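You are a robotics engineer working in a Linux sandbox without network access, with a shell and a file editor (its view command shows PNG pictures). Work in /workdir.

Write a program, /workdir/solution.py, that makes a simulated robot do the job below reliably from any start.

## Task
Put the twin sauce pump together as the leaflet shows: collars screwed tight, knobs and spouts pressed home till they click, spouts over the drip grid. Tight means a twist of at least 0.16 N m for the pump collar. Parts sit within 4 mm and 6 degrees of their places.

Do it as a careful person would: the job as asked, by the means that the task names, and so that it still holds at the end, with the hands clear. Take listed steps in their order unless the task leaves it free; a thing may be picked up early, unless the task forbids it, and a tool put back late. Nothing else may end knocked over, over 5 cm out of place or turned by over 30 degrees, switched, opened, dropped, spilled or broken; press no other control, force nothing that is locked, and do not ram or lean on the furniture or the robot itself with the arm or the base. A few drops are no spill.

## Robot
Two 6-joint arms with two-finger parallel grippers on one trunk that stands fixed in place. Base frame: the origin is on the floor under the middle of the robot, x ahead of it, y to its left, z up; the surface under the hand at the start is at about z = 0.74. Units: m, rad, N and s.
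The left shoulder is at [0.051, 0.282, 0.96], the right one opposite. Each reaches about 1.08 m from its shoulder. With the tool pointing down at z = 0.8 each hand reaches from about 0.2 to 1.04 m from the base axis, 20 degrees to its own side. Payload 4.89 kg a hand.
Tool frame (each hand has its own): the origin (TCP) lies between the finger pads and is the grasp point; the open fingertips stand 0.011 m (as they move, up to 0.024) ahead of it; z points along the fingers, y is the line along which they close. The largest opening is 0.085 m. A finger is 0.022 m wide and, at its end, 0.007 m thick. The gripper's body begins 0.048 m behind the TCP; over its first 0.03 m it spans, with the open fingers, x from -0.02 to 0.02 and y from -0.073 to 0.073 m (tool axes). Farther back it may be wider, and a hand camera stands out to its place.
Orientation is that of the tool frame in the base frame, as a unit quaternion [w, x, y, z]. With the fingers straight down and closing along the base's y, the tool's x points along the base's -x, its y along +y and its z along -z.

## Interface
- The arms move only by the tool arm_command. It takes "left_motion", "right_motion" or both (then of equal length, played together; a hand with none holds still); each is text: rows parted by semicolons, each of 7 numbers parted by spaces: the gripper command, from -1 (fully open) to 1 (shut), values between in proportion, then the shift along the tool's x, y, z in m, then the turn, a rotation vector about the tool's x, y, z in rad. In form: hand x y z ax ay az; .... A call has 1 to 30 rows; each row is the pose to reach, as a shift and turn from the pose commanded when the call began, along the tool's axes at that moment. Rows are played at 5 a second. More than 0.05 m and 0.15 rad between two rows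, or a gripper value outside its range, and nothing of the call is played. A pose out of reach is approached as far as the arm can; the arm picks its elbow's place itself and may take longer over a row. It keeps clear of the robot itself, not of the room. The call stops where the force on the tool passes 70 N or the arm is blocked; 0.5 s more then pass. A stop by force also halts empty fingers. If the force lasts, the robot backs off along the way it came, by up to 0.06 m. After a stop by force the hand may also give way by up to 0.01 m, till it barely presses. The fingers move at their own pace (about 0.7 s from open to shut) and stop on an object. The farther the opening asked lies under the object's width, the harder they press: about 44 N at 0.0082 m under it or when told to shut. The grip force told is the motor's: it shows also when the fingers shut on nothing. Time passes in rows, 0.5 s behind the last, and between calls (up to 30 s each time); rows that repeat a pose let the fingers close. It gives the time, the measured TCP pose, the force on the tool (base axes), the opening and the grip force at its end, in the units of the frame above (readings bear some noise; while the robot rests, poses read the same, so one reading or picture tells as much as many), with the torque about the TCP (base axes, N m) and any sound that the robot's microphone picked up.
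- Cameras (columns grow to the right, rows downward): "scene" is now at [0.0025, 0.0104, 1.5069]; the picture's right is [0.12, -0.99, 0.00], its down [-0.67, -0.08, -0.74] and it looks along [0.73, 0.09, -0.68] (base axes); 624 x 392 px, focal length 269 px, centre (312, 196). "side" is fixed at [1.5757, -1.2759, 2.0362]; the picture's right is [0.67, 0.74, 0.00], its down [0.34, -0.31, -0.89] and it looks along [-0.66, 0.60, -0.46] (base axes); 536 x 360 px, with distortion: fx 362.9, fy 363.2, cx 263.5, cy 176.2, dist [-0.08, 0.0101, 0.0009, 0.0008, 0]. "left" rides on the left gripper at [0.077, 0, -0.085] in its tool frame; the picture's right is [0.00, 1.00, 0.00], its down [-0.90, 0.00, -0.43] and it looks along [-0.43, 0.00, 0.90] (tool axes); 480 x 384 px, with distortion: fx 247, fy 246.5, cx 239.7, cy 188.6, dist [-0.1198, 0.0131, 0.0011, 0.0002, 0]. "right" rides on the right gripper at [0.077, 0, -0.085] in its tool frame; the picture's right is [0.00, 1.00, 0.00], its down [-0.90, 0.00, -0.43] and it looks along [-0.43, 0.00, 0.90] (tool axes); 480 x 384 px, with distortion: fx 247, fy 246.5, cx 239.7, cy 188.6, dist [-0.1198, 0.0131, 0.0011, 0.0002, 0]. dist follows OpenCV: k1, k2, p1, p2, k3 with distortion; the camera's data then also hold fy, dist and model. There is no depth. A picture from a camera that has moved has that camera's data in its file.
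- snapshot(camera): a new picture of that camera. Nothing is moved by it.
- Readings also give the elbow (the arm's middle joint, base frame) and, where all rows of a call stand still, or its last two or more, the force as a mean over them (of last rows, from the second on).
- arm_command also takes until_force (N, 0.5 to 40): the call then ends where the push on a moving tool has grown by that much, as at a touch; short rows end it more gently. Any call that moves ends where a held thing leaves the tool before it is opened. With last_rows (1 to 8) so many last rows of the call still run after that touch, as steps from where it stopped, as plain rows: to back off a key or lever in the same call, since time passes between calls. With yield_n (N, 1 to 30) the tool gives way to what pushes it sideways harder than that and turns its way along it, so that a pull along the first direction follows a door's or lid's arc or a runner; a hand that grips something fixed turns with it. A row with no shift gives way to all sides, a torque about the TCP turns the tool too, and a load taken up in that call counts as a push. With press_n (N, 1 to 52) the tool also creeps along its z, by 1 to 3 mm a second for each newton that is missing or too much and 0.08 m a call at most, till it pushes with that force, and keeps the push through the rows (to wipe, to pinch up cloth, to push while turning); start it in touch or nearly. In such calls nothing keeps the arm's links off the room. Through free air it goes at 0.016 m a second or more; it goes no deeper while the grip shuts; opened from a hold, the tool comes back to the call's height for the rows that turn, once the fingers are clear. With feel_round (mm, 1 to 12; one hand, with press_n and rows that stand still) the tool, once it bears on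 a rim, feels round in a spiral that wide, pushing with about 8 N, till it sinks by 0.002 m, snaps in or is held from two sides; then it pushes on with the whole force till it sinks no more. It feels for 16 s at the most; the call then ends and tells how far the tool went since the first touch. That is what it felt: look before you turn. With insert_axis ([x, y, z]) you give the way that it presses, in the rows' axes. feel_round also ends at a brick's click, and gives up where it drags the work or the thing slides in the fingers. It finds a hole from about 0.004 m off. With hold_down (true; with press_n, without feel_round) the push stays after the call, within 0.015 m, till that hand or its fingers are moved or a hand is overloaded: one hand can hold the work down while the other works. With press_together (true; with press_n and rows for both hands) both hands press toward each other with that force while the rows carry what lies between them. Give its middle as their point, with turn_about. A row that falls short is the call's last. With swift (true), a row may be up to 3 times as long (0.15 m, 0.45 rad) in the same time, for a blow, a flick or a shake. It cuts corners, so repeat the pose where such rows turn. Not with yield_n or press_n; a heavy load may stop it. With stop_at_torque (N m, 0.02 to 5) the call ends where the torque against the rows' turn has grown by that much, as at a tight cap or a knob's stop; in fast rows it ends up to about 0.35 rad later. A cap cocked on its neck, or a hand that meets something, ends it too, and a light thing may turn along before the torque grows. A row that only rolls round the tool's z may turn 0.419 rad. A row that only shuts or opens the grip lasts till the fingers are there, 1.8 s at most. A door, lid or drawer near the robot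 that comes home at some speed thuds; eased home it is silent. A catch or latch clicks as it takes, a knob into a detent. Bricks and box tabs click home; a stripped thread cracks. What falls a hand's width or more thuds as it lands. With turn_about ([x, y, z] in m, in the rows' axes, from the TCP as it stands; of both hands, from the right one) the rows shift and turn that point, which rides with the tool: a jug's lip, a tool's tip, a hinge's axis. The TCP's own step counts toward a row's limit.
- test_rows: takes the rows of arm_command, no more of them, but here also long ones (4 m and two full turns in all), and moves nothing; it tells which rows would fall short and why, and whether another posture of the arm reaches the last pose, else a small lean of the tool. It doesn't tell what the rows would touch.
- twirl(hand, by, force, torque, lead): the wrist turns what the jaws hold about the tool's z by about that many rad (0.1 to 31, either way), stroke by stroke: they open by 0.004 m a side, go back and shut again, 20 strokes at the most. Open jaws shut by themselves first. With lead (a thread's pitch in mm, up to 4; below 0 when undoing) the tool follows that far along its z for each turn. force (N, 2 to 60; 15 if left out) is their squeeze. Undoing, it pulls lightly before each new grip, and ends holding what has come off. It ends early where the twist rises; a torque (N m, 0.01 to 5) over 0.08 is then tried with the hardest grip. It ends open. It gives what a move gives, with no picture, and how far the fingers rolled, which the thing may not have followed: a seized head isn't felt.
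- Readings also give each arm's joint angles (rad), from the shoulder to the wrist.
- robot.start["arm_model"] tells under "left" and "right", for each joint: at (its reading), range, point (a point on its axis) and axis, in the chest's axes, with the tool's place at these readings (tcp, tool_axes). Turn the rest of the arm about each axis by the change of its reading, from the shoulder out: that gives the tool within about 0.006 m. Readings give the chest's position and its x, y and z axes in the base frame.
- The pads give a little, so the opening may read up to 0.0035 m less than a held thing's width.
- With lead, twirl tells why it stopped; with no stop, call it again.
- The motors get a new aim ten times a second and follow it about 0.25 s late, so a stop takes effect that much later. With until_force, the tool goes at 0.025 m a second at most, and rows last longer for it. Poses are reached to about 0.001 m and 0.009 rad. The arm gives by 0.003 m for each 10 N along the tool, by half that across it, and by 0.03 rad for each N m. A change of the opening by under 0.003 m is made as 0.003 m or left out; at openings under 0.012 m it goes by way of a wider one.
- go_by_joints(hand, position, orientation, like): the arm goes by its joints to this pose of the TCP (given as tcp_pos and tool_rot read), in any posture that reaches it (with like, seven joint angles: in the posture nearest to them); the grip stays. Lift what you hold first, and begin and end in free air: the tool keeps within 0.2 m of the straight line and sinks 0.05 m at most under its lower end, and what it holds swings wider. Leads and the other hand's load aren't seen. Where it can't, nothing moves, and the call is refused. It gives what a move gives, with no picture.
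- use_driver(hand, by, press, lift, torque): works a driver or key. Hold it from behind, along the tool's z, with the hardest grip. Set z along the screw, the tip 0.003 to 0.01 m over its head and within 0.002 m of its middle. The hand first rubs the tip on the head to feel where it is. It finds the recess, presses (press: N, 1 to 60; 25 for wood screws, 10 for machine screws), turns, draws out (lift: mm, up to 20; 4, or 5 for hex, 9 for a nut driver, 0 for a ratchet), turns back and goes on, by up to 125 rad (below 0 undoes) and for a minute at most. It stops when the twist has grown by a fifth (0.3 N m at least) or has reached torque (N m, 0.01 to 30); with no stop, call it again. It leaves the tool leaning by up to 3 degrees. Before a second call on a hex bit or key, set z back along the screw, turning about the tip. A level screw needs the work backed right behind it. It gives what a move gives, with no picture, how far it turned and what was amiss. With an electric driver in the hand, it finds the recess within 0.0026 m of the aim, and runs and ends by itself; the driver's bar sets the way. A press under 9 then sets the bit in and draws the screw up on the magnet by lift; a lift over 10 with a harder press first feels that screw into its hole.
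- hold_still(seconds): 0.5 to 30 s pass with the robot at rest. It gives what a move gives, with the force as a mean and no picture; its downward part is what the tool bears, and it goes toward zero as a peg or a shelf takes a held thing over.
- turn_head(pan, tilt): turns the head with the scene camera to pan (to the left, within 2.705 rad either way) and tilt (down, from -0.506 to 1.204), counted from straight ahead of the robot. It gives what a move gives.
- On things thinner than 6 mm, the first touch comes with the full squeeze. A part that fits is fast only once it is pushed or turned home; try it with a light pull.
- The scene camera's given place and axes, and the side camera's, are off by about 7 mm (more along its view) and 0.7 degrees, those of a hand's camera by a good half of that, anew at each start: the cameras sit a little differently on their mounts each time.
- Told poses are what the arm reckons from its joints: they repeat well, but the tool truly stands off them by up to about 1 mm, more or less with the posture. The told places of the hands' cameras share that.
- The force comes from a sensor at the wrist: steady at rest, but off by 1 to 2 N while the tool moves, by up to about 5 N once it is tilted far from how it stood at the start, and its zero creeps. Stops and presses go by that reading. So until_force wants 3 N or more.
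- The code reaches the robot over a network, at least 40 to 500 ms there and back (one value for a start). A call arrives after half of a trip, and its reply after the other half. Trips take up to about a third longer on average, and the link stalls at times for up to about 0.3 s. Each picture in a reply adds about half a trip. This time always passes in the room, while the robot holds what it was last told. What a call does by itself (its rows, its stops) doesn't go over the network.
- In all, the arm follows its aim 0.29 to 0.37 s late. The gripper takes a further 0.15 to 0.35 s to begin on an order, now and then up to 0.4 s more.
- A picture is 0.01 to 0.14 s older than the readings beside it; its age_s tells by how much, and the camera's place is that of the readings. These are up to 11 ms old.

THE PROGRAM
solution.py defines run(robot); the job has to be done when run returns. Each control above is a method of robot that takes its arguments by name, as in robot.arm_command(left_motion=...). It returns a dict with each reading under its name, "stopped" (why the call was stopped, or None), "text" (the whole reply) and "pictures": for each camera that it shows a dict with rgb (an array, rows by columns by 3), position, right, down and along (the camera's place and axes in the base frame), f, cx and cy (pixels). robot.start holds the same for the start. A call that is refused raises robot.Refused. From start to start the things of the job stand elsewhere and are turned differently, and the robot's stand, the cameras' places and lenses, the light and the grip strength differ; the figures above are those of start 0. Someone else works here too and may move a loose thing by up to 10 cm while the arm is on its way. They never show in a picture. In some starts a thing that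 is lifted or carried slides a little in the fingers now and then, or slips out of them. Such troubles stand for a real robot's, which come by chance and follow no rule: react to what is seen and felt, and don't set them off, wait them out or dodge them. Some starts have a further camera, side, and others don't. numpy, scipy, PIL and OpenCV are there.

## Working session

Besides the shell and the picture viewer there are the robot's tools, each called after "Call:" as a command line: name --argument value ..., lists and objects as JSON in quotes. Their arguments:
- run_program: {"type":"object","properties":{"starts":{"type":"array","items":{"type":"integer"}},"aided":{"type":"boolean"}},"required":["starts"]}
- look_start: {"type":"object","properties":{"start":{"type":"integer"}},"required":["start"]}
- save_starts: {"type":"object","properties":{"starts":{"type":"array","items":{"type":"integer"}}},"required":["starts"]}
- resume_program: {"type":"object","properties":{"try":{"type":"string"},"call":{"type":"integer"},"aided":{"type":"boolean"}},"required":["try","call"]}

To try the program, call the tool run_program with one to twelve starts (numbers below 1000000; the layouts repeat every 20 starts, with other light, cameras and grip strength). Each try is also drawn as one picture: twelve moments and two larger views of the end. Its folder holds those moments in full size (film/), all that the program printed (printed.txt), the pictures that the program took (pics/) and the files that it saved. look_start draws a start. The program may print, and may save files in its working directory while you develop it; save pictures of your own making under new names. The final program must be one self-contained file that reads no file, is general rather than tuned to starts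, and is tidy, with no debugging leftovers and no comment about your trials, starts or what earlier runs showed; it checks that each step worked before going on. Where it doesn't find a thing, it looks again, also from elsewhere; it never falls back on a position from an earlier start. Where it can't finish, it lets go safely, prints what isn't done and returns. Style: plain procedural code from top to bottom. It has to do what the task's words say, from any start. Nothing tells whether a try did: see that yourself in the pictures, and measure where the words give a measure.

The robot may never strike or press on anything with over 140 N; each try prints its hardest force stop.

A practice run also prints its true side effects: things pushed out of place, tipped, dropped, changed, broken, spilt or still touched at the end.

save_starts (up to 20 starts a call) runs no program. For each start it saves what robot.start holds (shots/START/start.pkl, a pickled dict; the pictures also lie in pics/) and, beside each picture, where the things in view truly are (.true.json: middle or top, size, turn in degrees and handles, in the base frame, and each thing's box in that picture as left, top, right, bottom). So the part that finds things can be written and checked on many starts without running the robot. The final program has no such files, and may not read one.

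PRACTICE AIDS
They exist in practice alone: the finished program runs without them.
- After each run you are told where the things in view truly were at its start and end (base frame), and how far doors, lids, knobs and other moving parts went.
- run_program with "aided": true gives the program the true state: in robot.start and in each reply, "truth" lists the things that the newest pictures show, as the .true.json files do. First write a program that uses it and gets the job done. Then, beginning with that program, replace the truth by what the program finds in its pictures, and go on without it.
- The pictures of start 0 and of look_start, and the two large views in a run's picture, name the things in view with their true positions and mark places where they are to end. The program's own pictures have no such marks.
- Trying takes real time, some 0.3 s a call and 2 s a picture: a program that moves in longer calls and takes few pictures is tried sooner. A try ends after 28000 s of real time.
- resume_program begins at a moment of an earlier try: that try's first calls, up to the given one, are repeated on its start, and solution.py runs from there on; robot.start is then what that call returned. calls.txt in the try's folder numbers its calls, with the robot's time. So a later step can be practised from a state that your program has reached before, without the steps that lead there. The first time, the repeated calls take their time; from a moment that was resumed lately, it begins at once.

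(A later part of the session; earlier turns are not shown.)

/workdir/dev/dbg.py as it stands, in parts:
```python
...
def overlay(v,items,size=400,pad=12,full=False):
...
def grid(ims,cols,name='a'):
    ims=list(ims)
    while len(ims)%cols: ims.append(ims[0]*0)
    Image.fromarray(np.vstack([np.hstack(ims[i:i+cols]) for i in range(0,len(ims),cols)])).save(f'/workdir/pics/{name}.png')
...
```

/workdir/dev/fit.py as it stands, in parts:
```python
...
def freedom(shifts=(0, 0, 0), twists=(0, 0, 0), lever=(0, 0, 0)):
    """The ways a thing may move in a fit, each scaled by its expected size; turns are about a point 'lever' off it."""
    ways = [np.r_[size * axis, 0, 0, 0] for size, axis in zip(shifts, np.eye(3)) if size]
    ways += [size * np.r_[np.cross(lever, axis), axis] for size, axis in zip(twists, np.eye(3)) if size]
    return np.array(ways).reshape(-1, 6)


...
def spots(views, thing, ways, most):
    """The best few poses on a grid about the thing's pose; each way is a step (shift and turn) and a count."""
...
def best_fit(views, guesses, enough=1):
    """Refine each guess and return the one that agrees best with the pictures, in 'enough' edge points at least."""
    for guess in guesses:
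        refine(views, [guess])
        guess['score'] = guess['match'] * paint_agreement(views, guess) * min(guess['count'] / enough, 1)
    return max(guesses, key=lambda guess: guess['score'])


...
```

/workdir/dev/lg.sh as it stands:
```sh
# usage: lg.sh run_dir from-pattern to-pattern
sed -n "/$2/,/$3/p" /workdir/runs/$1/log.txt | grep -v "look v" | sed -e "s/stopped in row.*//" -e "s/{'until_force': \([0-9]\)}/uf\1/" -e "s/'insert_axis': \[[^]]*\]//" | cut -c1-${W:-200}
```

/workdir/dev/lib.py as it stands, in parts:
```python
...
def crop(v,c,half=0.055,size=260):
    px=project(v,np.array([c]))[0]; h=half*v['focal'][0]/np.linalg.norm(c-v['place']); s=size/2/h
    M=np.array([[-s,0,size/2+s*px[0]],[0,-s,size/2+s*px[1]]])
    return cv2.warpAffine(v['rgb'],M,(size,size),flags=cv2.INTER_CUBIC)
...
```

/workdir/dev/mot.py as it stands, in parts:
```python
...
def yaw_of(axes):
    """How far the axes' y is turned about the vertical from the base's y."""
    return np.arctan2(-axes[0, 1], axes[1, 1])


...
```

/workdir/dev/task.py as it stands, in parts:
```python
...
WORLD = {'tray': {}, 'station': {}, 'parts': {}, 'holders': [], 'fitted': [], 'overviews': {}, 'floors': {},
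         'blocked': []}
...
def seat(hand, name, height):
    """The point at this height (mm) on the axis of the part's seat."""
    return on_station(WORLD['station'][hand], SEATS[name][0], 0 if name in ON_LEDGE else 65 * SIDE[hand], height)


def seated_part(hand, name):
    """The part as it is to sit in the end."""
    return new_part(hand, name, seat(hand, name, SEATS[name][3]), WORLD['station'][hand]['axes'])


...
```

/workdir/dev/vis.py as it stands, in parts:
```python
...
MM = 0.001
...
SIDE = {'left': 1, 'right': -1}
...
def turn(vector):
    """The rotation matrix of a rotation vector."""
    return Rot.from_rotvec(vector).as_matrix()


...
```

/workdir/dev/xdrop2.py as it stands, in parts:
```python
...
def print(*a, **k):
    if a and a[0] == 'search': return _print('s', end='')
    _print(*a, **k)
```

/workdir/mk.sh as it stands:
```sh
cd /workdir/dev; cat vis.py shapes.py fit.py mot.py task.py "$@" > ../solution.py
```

View /workdir/pics/a.png

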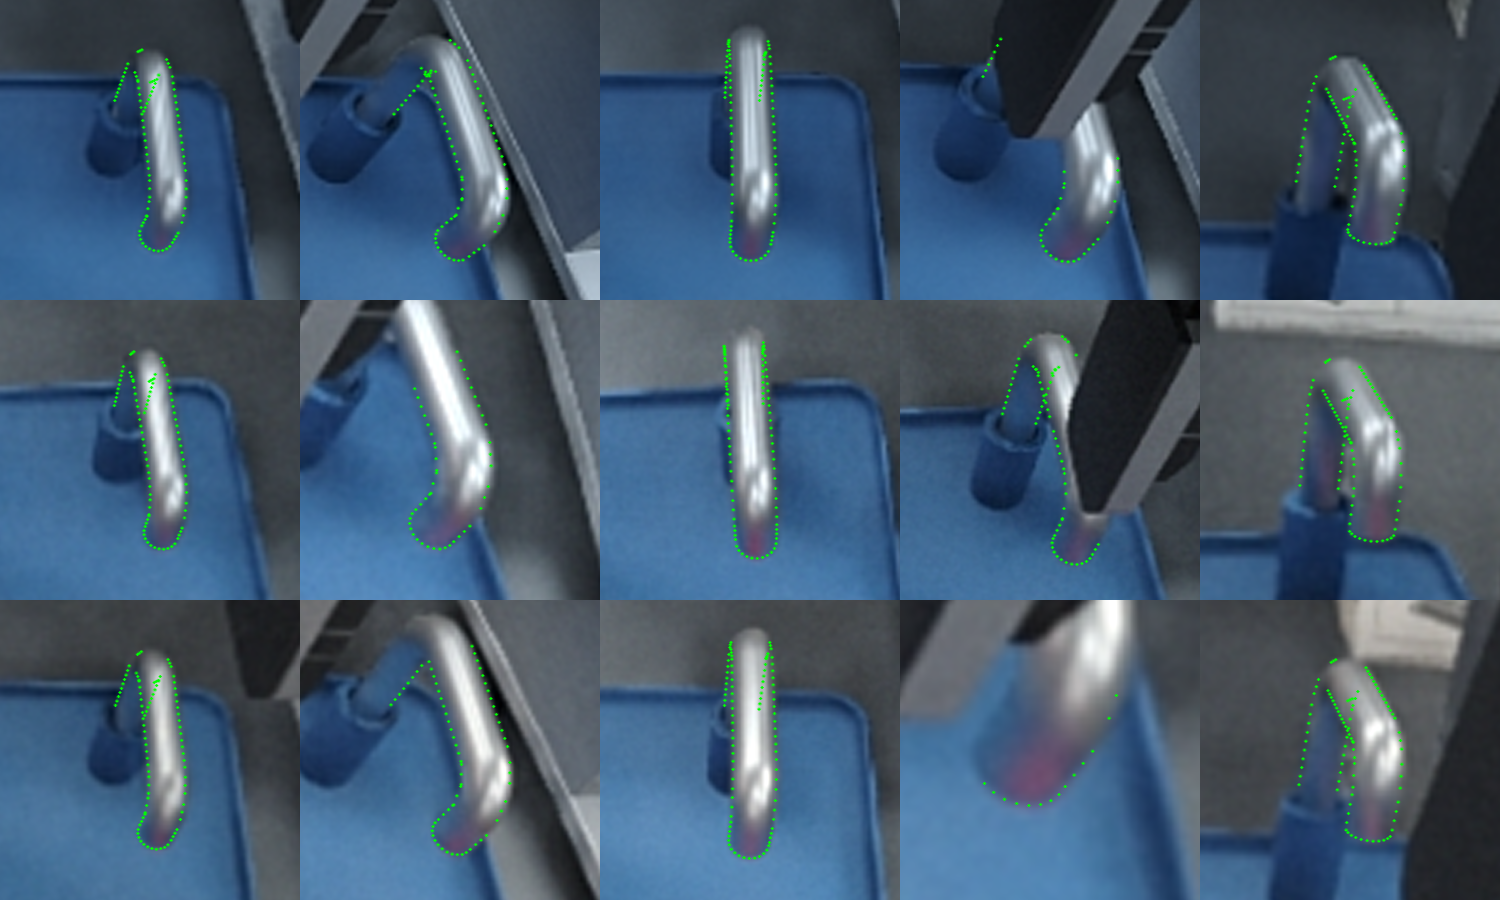

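```bash
cd /workdir; sh mk.sh; python3 dev/chk.py solution.py; awk 'length>120' solution.py; cp solution.py bak/sol_w9_b.py; sh mk.sh xdev.py
```

```text
unused top: ['run']
dups: ['WAISTS']
no doc: []
```

Call:
run_program --starts '[130,131,132,133,134,135,136,137,138,139,140,141]'

```text
start 130: the program ran to its end; ended at 1377 s after 703 calls; force stops 0; side effects: none; picture: runs/040_start130/film.png
truly, at the start (base frame, m): sauce pump station middle [0.942, 0.054, 0.815], turned -84.0 degrees; pump cylinder middle [0.91, 0.44, 0.788], turned -90.0 degrees; valve ball middle [0.75, 0.355, 0.753], turned -90.0 degrees; pump spring middle [0.83, 0.44, 0.766], turned -90.0 degrees; pump plunger middle [0.91, 0.355, 0.791], turned -90.0 degrees; portion ring middle [0.75, 0.44, 0.751], turned -90.0 degrees; ketchup sign middle [0.75, 0.27, 0.765], turned -90.0 degrees; pump cylinder middle [0.91, -0.17, 0.788], turned -90.0 degrees; valve ball middle [0.75, -0.255, 0.753], turned -90.0 degrees; pump spring middle [0.83, -0.17, 0.766], turned -90.0 degrees; pump plunger middle [0.91, -0.255, 0.791], turned -90.0 degrees; portion ring middle [0.75, -0.17, 0.751], turned -90.0 degrees; mustard sign middle [0.75, -0.34, 0.765], turned -90.0 degrees; drip pan middle [0.685, 0.355, 0.754], turned -90.0 degrees; drip grid middle [0.685, -0.255, 0.76], turned -90.0 degrees; pump collar middle [0.83, 0.355, 0.752], turned -90.0 degrees
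truly, at the end (base frame, m): sauce pump station middle [0.936, 0.055, 0.815], turned -87.0 degrees; pump cylinder middle [0.983, 0.122, 0.848], turned -87.0 degrees; pump spring middle [0.983, 0.122, 0.83], turned -86.0 degrees; pump plunger middle [0.983, 0.122, 0.9], turned -86.0 degrees; portion ring middle [0.983, 0.122, 0.903], turned -87.0 degrees; ketchup sign middle [1.029, 0.124, 0.896], turned -87.0 degrees; pump cylinder middle [0.988, -0.007, 0.848], turned -89.0 degrees; pump plunger middle [0.989, -0.007, 0.9], turned -88.0 degrees; portion ring middle [0.988, -0.007, 0.903], turned -88.0 degrees; mustard sign middle [1.034, -0.005, 0.896], turned -87.0 degrees; drip pan middle [0.868, 0.053, 0.764], turned -87.0 degrees; drip grid middle [0.868, 0.053, 0.774], turned -87.0 degrees; pump collar middle [0.983, 0.123, 0.888], turned -79.0 degrees; red pump knob middle [0.983, 0.122, 0.95], turned -87.0 degrees; pump spout middle [0.895, 0.119, 0.916], turned -87.0 degrees; pump collar middle [0.989, -0.007, 0.888], turned -80.0 degrees
search left collar
All parts are fitted.

start 131: the program ran to its end; ended at 1333 s after 692 calls; force stops 0; side effects: none; picture: runs/040_start131/film.png
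truly, at the start (base frame, m): sauce pump station middle [0.892, 0.059, 0.815], turned -88.0 degrees; pump cylinder middle [0.91, 0.44, 0.788], turned -90.0 degrees; valve ball middle [0.75, 0.355, 0.753], turned -90.0 degrees; pump spring middle [0.83, 0.44, 0.766], turned -90.0 degrees; pump plunger middle [0.91, 0.355, 0.791], turned -90.0 degrees; portion ring middle [0.75, 0.44, 0.751], turned -90.0 degrees; ketchup sign middle [0.75, 0.27, 0.765], turned -90.0 degrees; pump cylinder middle [0.915, -0.17, 0.788], turned -90.0 degrees; valve ball middle [0.755, -0.255, 0.753], turned -90.0 degrees; pump spring middle [0.835, -0.17, 0.766], turned -90.0 degrees; pump plunger middle [0.915, -0.255, 0.791], turned -90.0 degrees; portion ring middle [0.755, -0.17, 0.751], turned -90.0 degrees; mustard sign middle [0.755, -0.34, 0.765], turned -90.0 degrees; drip pan middle [0.685, 0.355, 0.754], turned -90.0 degrees; drip grid middle [0.69, -0.255, 0.76], turned -90.0 degrees; pump collar middle [0.83, 0.355, 0.752], turned -90.0 degrees
truly, at the end (base frame, m): sauce pump station middle [0.886, 0.059, 0.815], turned -90.0 degrees; pump cylinder middle [0.936, 0.124, 0.848], turned -90.0 degrees; pump plunger middle [0.936, 0.123, 0.9], turned -90.0 degrees; portion ring middle [0.936, 0.124, 0.903], turned -90.0 degrees; ketchup sign middle [0.982, 0.123, 0.896], turned -90.0 degrees; pump cylinder middle [0.935, -0.006, 0.848], turned -90.0 degrees; pump spring middle [0.936, -0.005, 0.83], turned -91.0 degrees; pump plunger middle [0.936, -0.005, 0.9], turned -90.0 degrees; portion ring middle [0.935, -0.005, 0.903], turned -91.0 degrees; mustard sign middle [0.982, -0.006, 0.896], turned -90.0 degrees; drip pan middle [0.818, 0.059, 0.764], turned -90.0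 degrees; drip grid middle [0.818, 0.06, 0.774], turned -90.0 degrees; pump collar middle [0.936, 0.124, 0.888], turned -84.0 degrees; red pump knob middle [0.936, 0.123, 0.95], turned -90.0 degrees; pump spout middle [0.848, 0.124, 0.916], turned -89.0 degrees; pump collar middle [0.935, -0.006, 0.888], turned -82.0 degrees
search left pan
All parts are fitted.

start 132: the program ran to its end; ended at 1378 s after 704 calls; force stops 0; side effects: none; picture: runs/040_start132/film.png
truly, at the start (base frame, m): sauce pump station middle [0.877, 0.049, 0.815], turned -93.0 degrees; pump cylinder middle [0.91, 0.44, 0.788], turned -90.0 degrees; valve ball middle [0.75, 0.355, 0.753], turned -90.0 degrees; pump spring middle [0.83, 0.44, 0.766], turned -90.0 degrees; pump plunger middle [0.91, 0.355, 0.791], turned -90.0 degrees; portion ring middle [0.75, 0.44, 0.751], turned -90.0 degrees; ketchup sign middle [0.75, 0.27, 0.765], turned -90.0 degrees; pump cylinder middle [0.906, -0.167, 0.788], turned -87.0 degrees; valve ball middle [0.751, -0.261, 0.753], turned -87.0 degrees; pump spring middle [0.826, -0.172, 0.766], turned -87.0 degrees; pump plunger middle [0.911, -0.252, 0.791], turned -87.0 degrees; portion ring middle [0.746, -0.176, 0.751], turned -87.0 degrees; mustard sign middle [0.755, -0.346, 0.765], turned -87.0 degrees; drip pan middle [0.685, 0.355, 0.754], turned -90.0 degrees; drip grid middle [0.686, -0.264, 0.76], turned -87.0 degrees; pump collar middle [0.83, 0.355, 0.752], turned -90.0 degrees
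truly, at the end (base frame, m): sauce pump station middle [0.872, 0.05, 0.815], turned -92.0 degrees; pump cylinder middle [0.924, 0.113, 0.848], turned -92.0 degrees; pump plunger middle [0.924, 0.113, 0.9], turned -92.0 degrees; portion ring middle [0.924, 0.113, 0.903], turned -87.0 degrees; ketchup sign middle [0.969, 0.112, 0.896], turned -92.0 degrees; pump cylinder middle [0.919, -0.016, 0.848], turned -93.0 degrees; pump spring middle [0.92, -0.017, 0.83], turned -94.0 degrees; pump plunger middle [0.92, -0.017, 0.9], turned -93.0 degrees; portion ring middle [0.919, -0.016, 0.903], turned -92.0 degrees; mustard sign middle [0.965, -0.018, 0.896], turned -92.0 degrees; drip pan middle [0.804, 0.051, 0.764], turned -92.0 degrees; drip grid middle [0.804, 0.051, 0.774], turned -92.0 degrees; pump collar middle [0.924, 0.113, 0.888], turned -86.0 degrees; red pump knob middle [0.924, 0.113, 0.95], turned -92.0 degrees; pump spout middle [0.836, 0.116, 0.916], turned -92.0 degrees; pump collar middle [0.919, -0.017, 0.888], turned -85.0 degrees
search left pan
All parts are fitted.

start 133: the program ran to its end; ended at 1461 s after 691 calls; force stops 0; side effects: none; picture: runs/040_start133/film.png
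truly, at the start (base frame, m): sauce pump station middle [1.0, 0.056, 0.815], turned -80.0 degrees; pump cylinder middle [0.91, 0.44, 0.788], turned -90.0 degrees; valve ball middle [0.75, 0.355, 0.753], turned -90.0 degrees; pump spring middle [0.83, 0.44, 0.766], turned -90.0 degrees; pump plunger middle [0.91, 0.355, 0.791], turned -90.0 degrees; portion ring middle [0.75, 0.44, 0.751], turned -90.0 degrees; ketchup sign middle [0.75, 0.27, 0.765], turned -90.0 degrees; pump cylinder middle [0.916, -0.182, 0.788], turned -91.0 degrees; valve ball middle [0.755, -0.265, 0.753], turned -91.0 degrees; pump spring middle [0.836, -0.181, 0.766], turned -91.0 degrees; pump plunger middle [0.915, -0.267, 0.791], turned -91.0 degrees; portion ring middle [0.756, -0.18, 0.751], turned -91.0 degrees; mustard sign middle [0.754, -0.35, 0.765], turned -91.0 degrees; drip pan middle [0.685, 0.355, 0.754], turned -90.0 degrees; drip grid middle [0.69, -0.264, 0.76], turned -91.0 degrees; pump collar middle [0.83, 0.355, 0.752], turned -90.0 degrees
truly, at the end (base frame, m): sauce pump station middle [1.001, 0.058, 0.815], turned -90.0 degrees; pump cylinder middle [1.05, 0.124, 0.848], turned -89.0 degrees; pump plunger middle [1.05, 0.123, 0.9], turned -90.0 degrees; portion ring middle [1.049, 0.123, 0.903], turned -89.0 degrees; ketchup sign middle [1.096, 0.123, 0.896], turned -90.0 degrees; pump cylinder middle [1.051, -0.007, 0.848], turned -89.0 degrees; pump spring middle [1.05, -0.008, 0.83], turned -90.0 degrees; pump plunger middle [1.051, -0.006, 0.9], turned -90.0 degrees; portion ring middle [1.05, -0.006, 0.903], turned -90.0 degrees; mustard sign middle [1.097, -0.005, 0.896], turned -90.0 degrees; drip pan middle [0.933, 0.057, 0.764], turned -89.0 degrees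; drip grid middle [0.933, 0.059, 0.774], turned -89.0 degrees; pump collar middle [1.05, 0.124, 0.888], turned -77.0 degrees; red pump knob middle [1.05, 0.123, 0.95], turned -88.0 degrees; pump spout middle [0.962, 0.123, 0.916], turned -90.0 degrees; pump collar middle [1.051, -0.006, 0.888], turned -82.0 degrees
SLIP call 41 [array([789.6, 119.1, 902.1]), array([792.1, -23.9, 904.8])] stopped in row 21 (right hand)
slide left plunger [  0.    0.  -10.2]
slide right sign [ 0.   0.  -5.4]
All parts are fitted.

start 134: the program ran to its end; ended at 1328 s after 678 calls; force stops 0; side effects: none; picture: runs/040_start134/film.png
truly, at the start (base frame, m): sauce pump station middle [0.878, 0.048, 0.815], turned -82.0 degrees; pump cylinder middle [0.91, 0.44, 0.788], turned -90.0 degrees; valve ball middle [0.75, 0.355, 0.753], turned -90.0 degrees; pump spring middle [0.83, 0.44, 0.766], turned -90.0 degrees; pump plunger middle [0.91, 0.355, 0.791], turned -90.0 degrees; portion ring middle [0.75, 0.44, 0.751], turned -90.0 degrees; ketchup sign middle [0.75, 0.27, 0.765], turned -90.0 degrees; pump cylinder middle [0.91, -0.17, 0.788], turned -90.0 degrees; valve ball middle [0.75, -0.255, 0.753], turned -90.0 degrees; pump spring middle [0.83, -0.17, 0.766], turned -90.0 degrees; pump plunger middle [0.91, -0.255, 0.791], turned -90.0 degrees; portion ring middle [0.75, -0.17, 0.751], turned -90.0 degrees; mustard sign middle [0.75, -0.34, 0.765], turned -90.0 degrees; drip pan middle [0.685, 0.355, 0.754], turned -90.0 degrees; drip grid middle [0.685, -0.255, 0.76], turned -90.0 degrees; pump collar middle [0.83, 0.355, 0.752], turned -90.0 degrees
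truly, at the end (base frame, m): sauce pump station middle [0.872, 0.05, 0.815], turned -88.0 degrees; pump cylinder middle [0.919, 0.116, 0.848], turned -87.0 degrees; pump spring middle [0.921, 0.116, 0.83], turned -78.0 degrees; pump plunger middle [0.92, 0.117, 0.9], turned -88.0 degrees; portion ring middle [0.921, 0.117, 0.903], turned -88.0 degrees; ketchup sign middle [0.965, 0.119, 0.896], turned -88.0 degrees; pump plunger middle [0.925, -0.013, 0.9], turned -88.0 degrees; portion ring middle [0.925, -0.013, 0.903], turned -88.0 degrees; mustard sign middle [0.971, -0.011, 0.896], turned -88.0 degrees; drip pan middle [0.805, 0.047, 0.764], turned -88.0 degrees; drip grid middle [0.805, 0.048, 0.774], turned -89.0 degrees; pump collar middle [0.92, 0.117, 0.888], turned -81.0 degrees; red pump knob middle [0.92, 0.117, 0.95], turned -87.0 degrees; pump spout middle [0.832, 0.114, 0.916], turned -88.0 degrees; pump collar middle [0.925, -0.013, 0.888], turned -80.0 degrees; yellow pump knob middle [0.925, -0.013, 0.95], turned -87.0 degrees
All parts are fitted.

start 135: the program ran to its end; ended at 1264 s after 658 calls; force stops 0; side effects: none; picture: runs/040_start135/film.png
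truly, at the start (base frame, m): sauce pump station middle [0.867, 0.061, 0.815], turned -86.0 degrees; pump cylinder middle [0.91, 0.441, 0.788], turned -90.0 degrees; valve ball middle [0.75, 0.356, 0.753], turned -90.0 degrees; pump spring middle [0.83, 0.441, 0.766], turned -90.0 degrees; pump plunger middle [0.91, 0.356, 0.791], turned -90.0 degrees; portion ring middle [0.75, 0.441, 0.751], turned -90.0 degrees; ketchup sign middle [0.75, 0.271, 0.765], turned -90.0 degrees; pump cylinder middle [0.91, -0.17, 0.788], turned -90.0 degrees; valve ball middle [0.75, -0.255, 0.753], turned -90.0 degrees; pump spring middle [0.83, -0.17, 0.766], turned -90.0 degrees; pump plunger middle [0.91, -0.255, 0.791], turned -90.0 degrees; portion ring middle [0.75, -0.17, 0.751], turned -90.0 degrees; mustard sign middle [0.75, -0.34, 0.765], turned -90.0 degrees; drip pan middle [0.685, 0.356, 0.754], turned -90.0 degrees; drip grid middle [0.685, -0.255, 0.76], turned -90.0 degrees; pump collar middle [0.83, 0.356, 0.752], turned -90.0 degrees
truly, at the end (base frame, m): sauce pump station middle [0.862, 0.061, 0.815], turned -89.0 degrees; pump cylinder middle [0.911, 0.126, 0.848], turned -88.0 degrees; pump plunger middle [0.911, 0.127, 0.9], turned -89.0 degrees; portion ring middle [0.911, 0.126, 0.903], turned -89.0 degrees; ketchup sign middle [0.956, 0.127, 0.896], turned -89.0 degrees; pump cylinder middle [0.912, -0.003, 0.848], turned -90.0 degrees; pump plunger middle [0.913, -0.003, 0.9], turned -90.0 degrees; portion ring middle [0.912, -0.003, 0.903], turned -89.0 degrees; mustard sign middle [0.959, -0.001, 0.896], turned -89.0 degrees; drip pan middle [0.794, 0.059, 0.764], turned -89.0 degrees; drip grid middle [0.795, 0.06, 0.774], turned -89.0 degrees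; pump collar middle [0.911, 0.127, 0.888], turned -82.0 degrees; red pump knob middle [0.911, 0.127, 0.95], turned -89.0 degrees; pump spout middle [0.822, 0.125, 0.916], turned -88.0 degrees; pump collar middle [0.913, -0.003, 0.888], turned 178.0 degrees; yellow pump knob middle [0.913, -0.003, 0.95], turned -89.0 degrees
All parts are fitted.

start 136: the program ran to its end; ended at 1348 s after 685 calls; force stops 0; side effects: none; picture: runs/040_start136/film.png
truly, at the start (base frame, m): sauce pump station middle [0.948, 0.046, 0.815], turned -90.0 degrees; pump cylinder middle [0.907, 0.442, 0.788], turned -89.0 degrees; valve ball middle [0.748, 0.355, 0.753], turned -89.0 degrees; pump spring middle [0.827, 0.441, 0.766], turned -89.0 degrees; pump plunger middle [0.908, 0.357, 0.791], turned -89.0 degrees; portion ring middle [0.747, 0.44, 0.751], turned -89.0 degrees; ketchup sign middle [0.75, 0.27, 0.765], turned -89.0 degrees; pump cylinder middle [0.91, -0.17, 0.788], turned -90.0 degrees; valve ball middle [0.75, -0.255, 0.753], turned -90.0 degrees; pump spring middle [0.83, -0.17, 0.766], turned -90.0 degrees; pump plunger middle [0.91, -0.255, 0.791], turned -90.0 degrees; portion ring middle [0.75, -0.17, 0.751], turned -90.0 degrees; mustard sign middle [0.75, -0.34, 0.765], turned -90.0 degrees; drip pan middle [0.683, 0.354, 0.754], turned -89.0 degrees; drip grid middle [0.685, -0.255, 0.76], turned -90.0 degrees; pump collar middle [0.828, 0.356, 0.752], turned -89.0 degrees
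truly, at the end (base frame, m): sauce pump station middle [0.941, 0.049, 0.815], turned -88.0 degrees; pump cylinder middle [0.988, 0.116, 0.848], turned -86.0 degrees; pump plunger middle [0.989, 0.116, 0.9], turned -87.0 degrees; portion ring middle [0.988, 0.116, 0.903], turned -87.0 degrees; ketchup sign middle [1.034, 0.118, 0.896], turned -87.0 degrees; pump cylinder middle [0.993, -0.014, 0.848], turned -89.0 degrees; pump spring middle [0.993, -0.015, 0.83], turned -87.0 degrees; pump plunger middle [0.994, -0.014, 0.9], turned -88.0 degrees; portion ring middle [0.994, -0.014, 0.903], turned -88.0 degrees; mustard sign middle [1.039, -0.012, 0.896], turned -88.0 degrees; drip pan middle [0.874, 0.045, 0.764], turned -88.0 degrees; drip grid middle [0.874, 0.046, 0.774], turned -88.0 degrees; pump collar middle [0.988, 0.116, 0.888], turned 109.0 degrees; red pump knob middle [0.989, 0.116, 0.95], turned -87.0 degrees; pump spout middle [0.9, 0.111, 0.916], turned -84.0 degrees; pump collar middle [0.994, -0.014, 0.888], turned -81.0 degrees
All parts are fitted.

start 137: the program ran to its end; ended at 1300 s after 672 calls; force stops 0; side effects: none; picture: runs/040_start137/film.png
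truly, at the start (base frame, m): sauce pump station middle [0.951, 0.051, 0.815], turned -77.0 degrees; pump cylinder middle [0.91, 0.44, 0.788], turned -90.0 degrees; valve ball middle [0.75, 0.355, 0.753], turned -90.0 degrees; pump spring middle [0.83, 0.44, 0.766], turned -90.0 degrees; pump plunger middle [0.91, 0.355, 0.791], turned -90.0 degrees; portion ring middle [0.75, 0.44, 0.751], turned -90.0 degrees; ketchup sign middle [0.75, 0.27, 0.765], turned -90.0 degrees; pump cylinder middle [0.902, -0.171, 0.788], turned -87.0 degrees; valve ball middle [0.747, -0.265, 0.753], turned -87.0 degrees; pump spring middle [0.822, -0.175, 0.766], turned -87.0 degrees; pump plunger middle [0.907, -0.256, 0.791], turned -87.0 degrees; portion ring middle [0.742, -0.18, 0.751], turned -87.0 degrees; mustard sign middle [0.752, -0.35, 0.765], turned -87.0 degrees; drip pan middle [0.685, 0.355, 0.754], turned -90.0 degrees; drip grid middle [0.682, -0.269, 0.76], turned -87.0 degrees; pump collar middle [0.83, 0.355, 0.752], turned -90.0 degrees
truly, at the end (base frame, m): sauce pump station middle [0.944, 0.054, 0.815], turned -86.0 degrees; pump cylinder middle [0.989, 0.123, 0.848], turned -87.0 degrees; pump spring middle [0.989, 0.122, 0.83], turned -87.0 degrees; pump plunger middle [0.99, 0.122, 0.9], turned -86.0 degrees; portion ring middle [0.989, 0.122, 0.903], turned -86.0 degrees; ketchup sign middle [1.037, 0.124, 0.896], turned -86.0 degrees; pump cylinder middle [0.997, -0.007, 0.848], turned -87.0 degrees; pump spring middle [0.996, -0.007, 0.83], turned -88.0 degrees; pump plunger middle [0.998, -0.007, 0.9], turned -87.0 degrees; portion ring middle [0.998, -0.007, 0.903], turned -106.0 degrees; mustard sign middle [1.044, -0.005, 0.896], turned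 -86.0 degrees; drip pan middle [0.877, 0.049, 0.764], turned -86.0 degrees; drip grid middle [0.876, 0.049, 0.774], turned -86.0 degrees; pump collar middle [0.99, 0.122, 0.888], turned -79.0 degrees; red pump knob middle [0.99, 0.122, 0.95], turned -86.0 degrees; pump spout middle [0.902, 0.116, 0.916], turned -85.0 degrees
slide right sign [ 0.   0.  -5.1]
All parts are fitted.

start 138: the program ran to its end; ended at 1277 s after 671 calls; force stops 0; side effects: none; picture: runs/040_start138/film.png
truly, at the start (base frame, m): sauce pump station middle [0.914, 0.065, 0.815], turned -84.0 degrees; pump cylinder middle [0.91, 0.44, 0.788], turned -90.0 degrees; valve ball middle [0.75, 0.355, 0.753], turned -90.0 degrees; pump spring middle [0.83, 0.44, 0.766], turned -90.0 degrees; pump plunger middle [0.91, 0.355, 0.791], turned -90.0 degrees; portion ring middle [0.75, 0.44, 0.751], turned -90.0 degrees; ketchup sign middle [0.75, 0.27, 0.765], turned -90.0 degrees; pump cylinder middle [0.91, -0.17, 0.788], turned -90.0 degrees; valve ball middle [0.75, -0.255, 0.753], turned -90.0 degrees; pump spring middle [0.83, -0.17, 0.766], turned -90.0 degrees; pump plunger middle [0.91, -0.255, 0.791], turned -90.0 degrees; portion ring middle [0.75, -0.17, 0.751], turned -90.0 degrees; mustard sign middle [0.75, -0.34, 0.765], turned -90.0 degrees; drip pan middle [0.685, 0.355, 0.754], turned -90.0 degrees; drip grid middle [0.685, -0.255, 0.76], turned -90.0 degrees; pump collar middle [0.83, 0.355, 0.752], turned -90.0 degrees
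truly, at the end (base frame, m): sauce pump station middle [0.908, 0.065, 0.815], turned -88.0 degrees; pump cylinder middle [0.955, 0.132, 0.848], turned -87.0 degrees; pump spring middle [0.956, 0.131, 0.83], turned -89.0 degrees; pump plunger middle [0.956, 0.132, 0.9], turned -88.0 degrees; portion ring middle [0.955, 0.132, 0.903], turned -88.0 degrees; ketchup sign middle [1.001, 0.134, 0.896], turned -88.0 degrees; pump cylinder middle [0.961, 0.003, 0.848], turned -88.0 degrees; pump plunger middle [0.961, 0.003, 0.9], turned -88.0 degrees; portion ring middle [0.96, 0.003, 0.903], turned -88.0 degrees; mustard sign middle [1.008, 0.005, 0.896], turned -88.0 degrees; drip pan middle [0.841, 0.062, 0.764], turned -88.0 degrees; drip grid middle [0.841, 0.063, 0.774], turned -87.0 degrees; pump collar middle [0.956, 0.132, 0.888], turned -164.0 degrees; red pump knob middle [0.956, 0.132, 0.95], turned -88.0 degrees; pump spout middle [0.868, 0.129, 0.916], turned -88.0 degrees; pump collar middle [0.961, 0.002, 0.888], turned -80.0 degrees
All parts are fitted.

start 139: the program ran to its end; ended at 1479 s after 692 calls; force stops 0; side effects: none; picture: runs/040_start139/film.png
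truly, at the start (base frame, m): sauce pump station middle [0.974, 0.064, 0.815], turned -93.0 degrees; pump cylinder middle [0.91, 0.44, 0.788], turned -90.0 degrees; valve ball middle [0.75, 0.355, 0.753], turned -90.0 degrees; pump spring middle [0.83, 0.44, 0.766], turned -90.0 degrees; pump plunger middle [0.91, 0.355, 0.791], turned -90.0 degrees; portion ring middle [0.75, 0.44, 0.751], turned -90.0 degrees; ketchup sign middle [0.75, 0.27, 0.765], turned -90.0 degrees; pump cylinder middle [0.91, -0.17, 0.788], turned -90.0 degrees; valve ball middle [0.75, -0.255, 0.753], turned -90.0 degrees; pump spring middle [0.83, -0.17, 0.766], turned -90.0 degrees; pump plunger middle [0.91, -0.255, 0.791], turned -90.0 degrees; portion ring middle [0.75, -0.17, 0.751], turned -90.0 degrees; mustard sign middle [0.75, -0.34, 0.765], turned -90.0 degrees; drip pan middle [0.685, 0.355, 0.754], turned -90.0 degrees; drip grid middle [0.685, -0.255, 0.76], turned -90.0 degrees; pump collar middle [0.83, 0.355, 0.752], turned -90.0 degrees
truly, at the end (base frame, m): sauce pump station middle [0.974, 0.064, 0.815], turned -92.0 degrees; pump cylinder middle [1.026, 0.127, 0.848], turned -92.0 degrees; pump spring middle [1.027, 0.126, 0.83], turned -96.0 degrees; pump plunger middle [1.027, 0.127, 0.9], turned -92.0 degrees; portion ring middle [1.026, 0.127, 0.903], turned -92.0 degrees; ketchup sign middle [1.074, 0.125, 0.896], turned -92.0 degrees; pump cylinder middle [1.02, -0.003, 0.848], turned -95.0 degrees; pump spring middle [1.02, -0.003, 0.83], turned -95.0 degrees; pump plunger middle [1.02, -0.003, 0.9], turned -95.0 degrees; portion ring middle [1.02, -0.002, 0.903], turned -92.0 degrees; mustard sign middle [1.066, -0.004, 0.896], turned -92.0 degrees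; drip pan middle [0.906, 0.066, 0.764], turned -92.0 degrees; drip grid middle [0.906, 0.067, 0.774], turned -92.0 degrees; pump collar middle [1.026, 0.127, 0.888], turned -86.0 degrees; red pump knob middle [1.027, 0.127, 0.95], turned -92.0 degrees; pump spout middle [0.938, 0.131, 0.916], turned -93.0 degrees
All parts are fitted.

start 140: the program ran to its end; ended at 1445 s after 711 calls; force stops 0; side effects: none; picture: runs/040_start140/film.png
truly, at the start (base frame, m): sauce pump station middle [0.957, 0.061, 0.815], turned -90.0 degrees; pump cylinder middle [0.91, 0.44, 0.788], turned -90.0 degrees; valve ball middle [0.75, 0.355, 0.753], turned -90.0 degrees; pump spring middle [0.83, 0.44, 0.766], turned -90.0 degrees; pump plunger middle [0.91, 0.355, 0.791], turned -90.0 degrees; portion ring middle [0.75, 0.44, 0.751], turned -90.0 degrees; ketchup sign middle [0.75, 0.27, 0.765], turned -90.0 degrees; pump cylinder middle [0.91, -0.17, 0.788], turned -90.0 degrees; valve ball middle [0.75, -0.255, 0.753], turned -90.0 degrees; pump spring middle [0.83, -0.17, 0.766], turned -90.0 degrees; pump plunger middle [0.91, -0.255, 0.791], turned -90.0 degrees; portion ring middle [0.75, -0.17, 0.751], turned -90.0 degrees; mustard sign middle [0.75, -0.34, 0.765], turned -90.0 degrees; drip pan middle [0.685, 0.355, 0.754], turned -90.0 degrees; drip grid middle [0.685, -0.255, 0.76], turned -90.0 degrees; pump collar middle [0.83, 0.355, 0.752], turned -90.0 degrees
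truly, at the end (base frame, m): sauce pump station middle [0.948, 0.061, 0.815], turned -93.0 degrees; pump cylinder middle [1.001, 0.124, 0.848], turned -94.0 degrees; pump spring middle [1.0, 0.124, 0.83], turned -94.0 degrees; pump plunger middle [1.002, 0.123, 0.9], turned -94.0 degrees; portion ring middle [1.002, 0.123, 0.903], turned -94.0 degrees; ketchup sign middle [1.048, 0.121, 0.896], turned -93.0 degrees; pump cylinder middle [0.995, -0.006, 0.848], turned -94.0 degrees; pump spring middle [0.994, -0.006, 0.83], turned -131.0 degrees; pump plunger middle [0.995, -0.006, 0.9], turned -94.0 degrees; portion ring middle [0.994, -0.006, 0.903], turned -94.0 degrees; mustard sign middle [1.04, -0.009, 0.896], turned -93.0 degrees; drip pan middle [0.881, 0.065, 0.764], turned -93.0 degrees; drip grid middle [0.881, 0.067, 0.774], turned -93.0 degrees; pump collar middle [1.002, 0.123, 0.888], turned -93.0 degrees; red pump knob middle [1.002, 0.123, 0.95], turned -93.0 degrees; pump spout middle [0.914, 0.129, 0.916], turned -94.0 degrees
search right spring
All parts are fitted.

start 141: the program ran to its end; ended at 1478 s after 679 calls; force stops 0; side effects: none; picture: runs/040_start141/film.png
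truly, at the start (base frame, m): sauce pump station middle [0.92, 0.049, 0.815], turned -93.0 degrees; pump cylinder middle [0.91, 0.44, 0.788], turned -90.0 degrees; pump spring middle [0.83, 0.44, 0.766], turned -90.0 degrees; pump plunger middle [0.91, 0.355, 0.791], turned -90.0 degrees; portion ring middle [0.75, 0.44, 0.751], turned -90.0 degrees; ketchup sign middle [0.75, 0.27, 0.765], turned -90.0 degrees; pump cylinder middle [0.91, -0.173, 0.788], turned -91.0 degrees; valve ball middle [0.75, -0.257, 0.753], turned -91.0 degrees; pump spring middle [0.83, -0.173, 0.766], turned -91.0 degrees; pump plunger middle [0.91, -0.258, 0.791], turned -91.0 degrees; portion ring middle [0.75, -0.172, 0.751], turned -91.0 degrees; mustard sign middle [0.749, -0.342, 0.765], turned -91.0 degrees; drip pan middle [0.685, 0.355, 0.754], turned -90.0 degrees; drip grid middle [0.685, -0.256, 0.76], turned -91.0 degrees; pump collar middle [0.83, 0.355, 0.752], turned -90.0 degrees; red pump knob middle [0.807, 0.27, 0.756], turned -90.0 degrees
truly, at the end (base frame, m): sauce pump station middle [0.914, 0.052, 0.815], turned -91.0 degrees; pump cylinder middle [0.966, 0.116, 0.848], turned -92.0 degrees; pump plunger middle [0.965, 0.116, 0.9], turned -91.0 degrees; portion ring middle [0.965, 0.117, 0.903], turned -91.0 degrees; ketchup sign middle [1.011, 0.115, 0.896], turned -91.0 degrees; pump cylinder middle [0.963, -0.014, 0.848], turned -91.0 degrees; pump plunger middle [0.963, -0.013, 0.9], turned -91.0 degrees; portion ring middle [0.963, -0.013, 0.903], turned -92.0 degrees; mustard sign middle [1.009, -0.014, 0.896], turned -91.0 degrees; drip pan middle [0.846, 0.054, 0.764], turned -91.0 degrees; drip grid middle [0.847, 0.054, 0.774], turned -91.0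 degrees; pump collar middle [0.965, 0.117, 0.888], turned 166.0 degrees; red pump knob middle [0.965, 0.116, 0.95], turned -91.0 degrees; pump spout middle [0.877, 0.118, 0.916], turned -91.0 degrees; pump collar middle [0.963, -0.013, 0.888], turned -81.0 degrees; yellow pump knob middle [0.963, -0.013, 0.95], turned -91.0 degrees
All parts are fitted.
```

```bash
cd /workdir; W=200 sh dev/lg.sh 040_start136 "STEP left spout" "STEP push"; python3 dev/g43.py 040 | grep -E "^(bore|click|foot|spring|spout|station 0.004)"; for s in 130 131 132 133 134 135 136 137 138 139 140 141; do echo -n "$s: snaps $(grep -c snap runs/040_start$s/log.txt) feel $(grep -c feel_round runs/040_start$s/log.txt) tw $(grep -c "'by': 16" runs/040_start$s/log.txt); "; done
```

```text
STEP left spout call 607 t 1183.0
  overview
    locate spout 0.008 [918.8 272.9 744. ] [0.  0.  1.9] s 0.31 m 0.31 n 90 
     616 left uf5 [912.7 273.8 825.3] F [0.0, -0.2, -0.9] o 0.0295 g 0.2  
  take [-6.4 -0.1 81.4] o 0.0121 [0.  0.  0.7]
    locate station 0.004 [739.3  50.4 740.3] [0.  0.  1.7] s 0.55 m 0.55 n 340 
    locate station 0.004 [738.9  50.1 740.6] [0.  0.  1.7] s 0.43 m 0.43 n 517 
  hold_as [3.  0.  0.3] [ 0.  -1.5  0. ] s 0.48 
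     627 left uf5 [723.  114.5 982.3] F [0.3, -0.1, -1.6] o 0.0121 g 44.5  
     631 left uf5 [723.3 115.3 969.9] F [0.5, -0.5, -2.2] o 0.0121 g 45.0 
      foot [ -8.   65.5 148.2]
     632 left {'press_n': 8, 'feel_round': 4} [724.2 116.8 956.2] F [0.1, 1.0, 7.2] o 0.0121 g 44.5  ['the left tool went since the first touch: [0.0015, 0.0012, -0.0012]']
      foot [ -6.7  67.7 134.6]
     633 left {'press_n': 14} [724.6 116.3 956. ] F [-1.5, 1.1, 13.5] o 0.0121 g 44.5  
     634 left {'press_n': 20} [722.8 115.3 954.5] F [-6.7, -1.0, 16.5] o 0.0121 g 44.7  ['heard: snap']
     635 left {'press_n': 2} [722.8 115.3 954.5] F [-6.3, -2.0, 2.0] o 0.0121 g 45.0  
STEP right spout call 638 t 1255.6
  overview
    locate spout 0.008 [ 919.2 -340.5  743.8] [0. 0. 0.] s 0.38 m 0.38 n 91 
     647 right uf5 [ 913.2 -340.7  825.4] F [0.0, 0.9, 0.2] o 0.0304 g 0.1  
  take [-6.3  0.4 81.6] o 0.0121 [ 0.  -0.  -0.3]
    locate station 0.004 [739.   50.9 740.5] [0.  0.  1.7] s 0.51 m 0.51 n 340 
    locate station 0.004 [740.7  52.7 739.4] [0.  0.  1.5] s 0.47 m 0.47 n 497 
  hold_as [1.3 0.  1. ] [-0.  -1.4  0. ] s 0.66 
     658 right uf5 [726.7 -14.3 981.8] F [0.0, 0.3, -0.1] o 0.0121 g 45.2  
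     664 right uf5 [728.4 -13.6 957.6] F [-0.4, -0.3, 1.1] o 0.0121 g 44.3 
      foot [ -7.4 -64.9 136.4]
     665 right {'press_n': 14} [728.4 -13.6 957.4] F [-2.0, -1.0, 15.1] o 0.0121 g 44.7  
     666 right {'press_n': 20} [728.4 -13.6 957.4] F [-2.9, -1.2, 19.0] o 0.0121 g 45.0  
     667 right {'press_n': 27} [727.2 -14.3 956.3] F [-3.9, -1.9, 26.6] o 0.0121 g 44.9  ['heard: snap']
     668 right {'press_n': 2} [727.3 -14.3 956.3] F [-3.5, -0.7, 0.7] o 0.0121 g 44.8  
STEP push back call 673 t 1317.5
bore ball 0.005          n= 24 med 0.65 low 0.49@141 0.51@138 0.55@139 0.56@137  high 0.72@137 0.76@131
bore ball 0.008          n= 24 med 0.63 low 0.45@141 0.5@130 0.5@138 0.5@139  high 0.72@132 0.74@137
bore cylinder 0.005      n= 24 med 0.66 low 0.58@130 0.59@138 0.59@141 0.61@136  high 0.72@134 0.76@131
bore spring ratio        n= 24 med 0.54 low 0.39@136 0.42@139 0.46@135 0.46@140  high 0.75@139 0.82@141
click knob               n= 24 med 25.00 low 25.0@130 25.0@130 25.0@133 25.0@134  high 35.0@140 35.0@141
click spout              n= 24 med 23.50 low 14.0@130 14.0@131 14.0@137 14.0@138  high 27.0@141 35.0@134
foot ball                n= 24 med 149.10 low 148.3@131 148.3@140 148.5@135 148.5@136  high 149.7@138 149.8@136
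foot collar              n= 24 med 145.75 low 144.2@133 144.7@133 145.0@131 145.1@140  high 146.8@135 146.9@138
foot cylinder            n= 24 med 76.00 low 75.0@139 75.3@133 75.5@131 75.5@138  high 76.6@134 76.9@137
foot grid                n= 12 med 18.30 low 18.0@135 18.1@141 18.2@132 18.2@136  high 18.8@139 19.2@138
foot knob                n= 24 med 199.20 low 198.6@131 198.7@133 198.8@130 198.8@137  high 199.9@141 200.0@135
foot pan                 n= 12 med 20.85 low 20.1@134 20.2@130 20.2@141 20.5@133  high 21.9@135 26.8@137
foot plunger             n= 24 med 112.75 low 112.0@131 112.1@133 112.3@131 112.4@136  high 113.3@141 113.8@135
foot ring                n= 24 med 155.90 low 155.0@137 155.3@133 155.4@130 155.5@131  high 156.4@141 156.8@135
foot sign                n= 24 med 134.20 low 133.3@131 133.4@138 133.8@133 133.9@133  high 134.9@139 135.3@135
foot spout               n= 24 med 137.05 low 134.3@135 134.6@136 135.1@131 136.2@130  high 138.0@134 138.2@139
foot spring              n= 24 med 129.05 low 128.4@136 128.5@140 128.6@132 128.6@132  high 129.6@138 129.7@135
spout 0.008              n= 24 med 0.36 low 0.31@136 0.33@130 0.33@131 0.33@132  high 0.41@140 0.42@132
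spout 0.15 survey        n= 24 med 0.34 low 0.23@136 0.24@140 0.27@141 0.28@135  high 0.38@137 0.38@138
spring 0.008             n= 49 med 0.59 low 0.49@140 0.51@130 0.51@141 0.52@131  high 0.67@137 0.69@131
spring 0.15              n=  1 med 0.59 low 0.59@140  high 0.59@140
spring 0.15 survey       n= 24 med 0.53 low 0.47@141 0.48@136 0.49@131 0.5@133  high 0.59@139 0.6@134
station 0.004            n=240 med 0.54 low 0.3@137 0.33@130 0.33@135 0.33@138  high 0.64@139 0.65@137
130: snaps 4 feel 3 tw 2; 131: snaps 4 feel 2 tw 2; 132: snaps 4 feel 2 tw 2; 133: snaps 4 feel 0 tw 2; 134: snaps 4 feel 1 tw 2; 135: snaps 4 feel 1 tw 2; 136: snaps 4 feel 1 tw 2; 137: snaps 4 feel 0 tw 2; 138: snaps 4 feel 0 tw 2; 139: snaps 4 feel 1 tw 2; 140: snaps 4 feel 1 tw 2; 141: snaps 4 feel 3 tw 2; 
```

```bash
cd /workdir/dev; cat > g49.py <<'E'
exec(open('lib.py').read())
ims=[]
for d in sorted(glob.glob('/workdir/runs/040_*')+glob.glob('/workdir/runs/038_*')):
    L=open(d+'/log.txt').read().split('\n')
    n=[int(l.split()[1][1:]) for l in L if 'look v' in l][-2:]
    V=[lv(k,d) for k in n]; WORLD.update(V[-1]['D']['world'])
    m=[l for l in L if 'locate station' in l][-1]; a=re.findall(r'\[([^\]]*)\]',m)
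    st=dict(WORLD['station']['right'],place=np.array(a[0].split(),float)*MM,axes=turn(np.radians(np.array(a[1].split(),float))))
    WORLD['station']={'left':st,'right':st}; out=[];F=[]
    for h in SIDE:
        p=seated_part(h,'spout'); p['free']=freedom((0.0007,0.0007,0.0007),(0,0,0.1))
        f=best_fit(V,spots(V,p,[(freedom((0.001,0,0))[0],0),(freedom((0,0,0),(0,0,0.02))[0],10)],3)); F.append(f)
        out.append(f"{h} yaw {np.degrees(yaw_of(f['axes'])-yaw_of(st['axes'])):5.1f} dz {(f['place']-p['place'])[2]/MM:4.1f} s {f['score']:.2f}")
    print(d[-3:],*out,flush=True)
    if d[-3:] in('136','124','137','128'): ims+=[overlay(V[1],F,size=400)]
grid(ims,4)
E
python3 g49.py
```

```text
118 left yaw  -0.4 dz -0.4 s 0.46 right yaw   0.8 dz  0.0 s 0.36
119 left yaw  -0.8 dz -0.2 s 0.48 right yaw   0.4 dz -0.1 s 0.47
120 left yaw   0.8 dz  0.1 s 0.47 right yaw   0.8 dz -0.2 s 0.44
121 left yaw  -1.5 dz -0.1 s 0.47 right yaw   0.6 dz -0.2 s 0.45
122 left yaw  -0.6 dz  0.1 s 0.45 right yaw  -0.1 dz -0.1 s 0.39
123 left yaw  -1.0 dz -0.4 s 0.55 right yaw   0.9 dz  0.1 s 0.47
124 left yaw   0.7 dz  0.0 s 0.44 right yaw   1.1 dz  0.1 s 0.37
125 left yaw  -1.5 dz  0.0 s 0.52 right yaw   0.8 dz -0.1 s 0.40
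126 left yaw  -0.8 dz  0.0 s 0.49 right yaw  -0.9 dz -0.2 s 0.42
127 left yaw  -0.6 dz -0.2 s 0.54 right yaw   0.6 dz -0.2 s 0.41
128 left yaw  -0.9 dz  0.0 s 0.45 right yaw   0.2 dz -0.1 s 0.38
129 left yaw   0.9 dz -0.3 s 0.47 right yaw   0.8 dz -0.2 s 0.41
130 left yaw  -0.8 dz  0.0 s 0.48 right yaw   1.0 dz -0.0 s 0.38
131 left yaw   1.7 dz -0.4 s 0.40 right yaw   1.0 dz -0.3 s 0.36
132 left yaw  -1.1 dz  0.0 s 0.56 right yaw   0.1 dz -0.3 s 0.53
133 left yaw  -0.9 dz -0.1 s 0.39 right yaw   1.4 dz -0.4 s 0.35
134 left yaw  -1.2 dz -0.1 s 0.44 right yaw   0.2 dz -0.3 s 0.42
135 left yaw   0.8 dz  0.0 s 0.45 right yaw   0.9 dz -0.1 s 0.42
136 left yaw   2.7 dz  0.0 s 0.36 right yaw  -1.6 dz -0.5 s 0.36
137 left yaw   1.3 dz  0.1 s 0.43 right yaw   1.2 dz -0.3 s 0.35
138 left yaw  -1.5 dz -0.1 s 0.42 right yaw   0.7 dz -0.1 s 0.36
139 left yaw  -1.3 dz  0.1 s 0.48 right yaw   0.4 dz -0.0 s 0.48
140 left yaw  -1.3 dz -0.1 s 0.48 right yaw   1.1 dz  0.1 s 0.43
141 left yaw  -0.5 dz  0.0 s 0.41 right yaw   1.2 dz -0.1 s 0.39
```

View /workdir/pics/a.png

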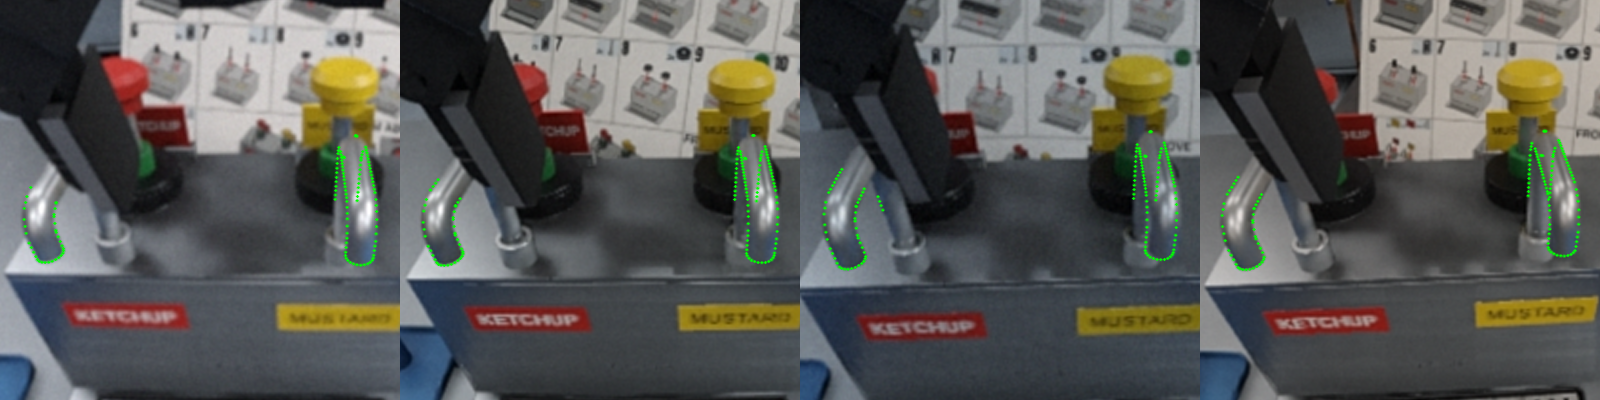

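```bash
cd /workdir/dev; cat > g50.py <<'E'
exec(open('lib.py').read())
C=[]
for d in sorted(glob.glob('/workdir/runs/040_*')+glob.glob('/workdir/runs/038_*')+glob.glob('/workdir/runs/032_*')):
    last=None
    for l in open(d+'/log.txt'):
        if 'look v' in l: last=int(l.split()[1][1:])
        if l.startswith('  SEATED') and l.split()[2] in('ball','spring'): C.append((d,last,l.split()[1],l.split()[2]))
pickle.dump(C,open('bore.pk','wb'))
ims=[]
for d,n,h,name in [c for c in C if c[0][-3:] in('141','139','106','114')]:
    v=lv(n,d); WORLD.update(v['D']['world'])
    ims.append(crop(v,seat(h,name,100),0.028,200))
grid(ims,8)
E
python3 g50.py
```

```text
(no output)
```

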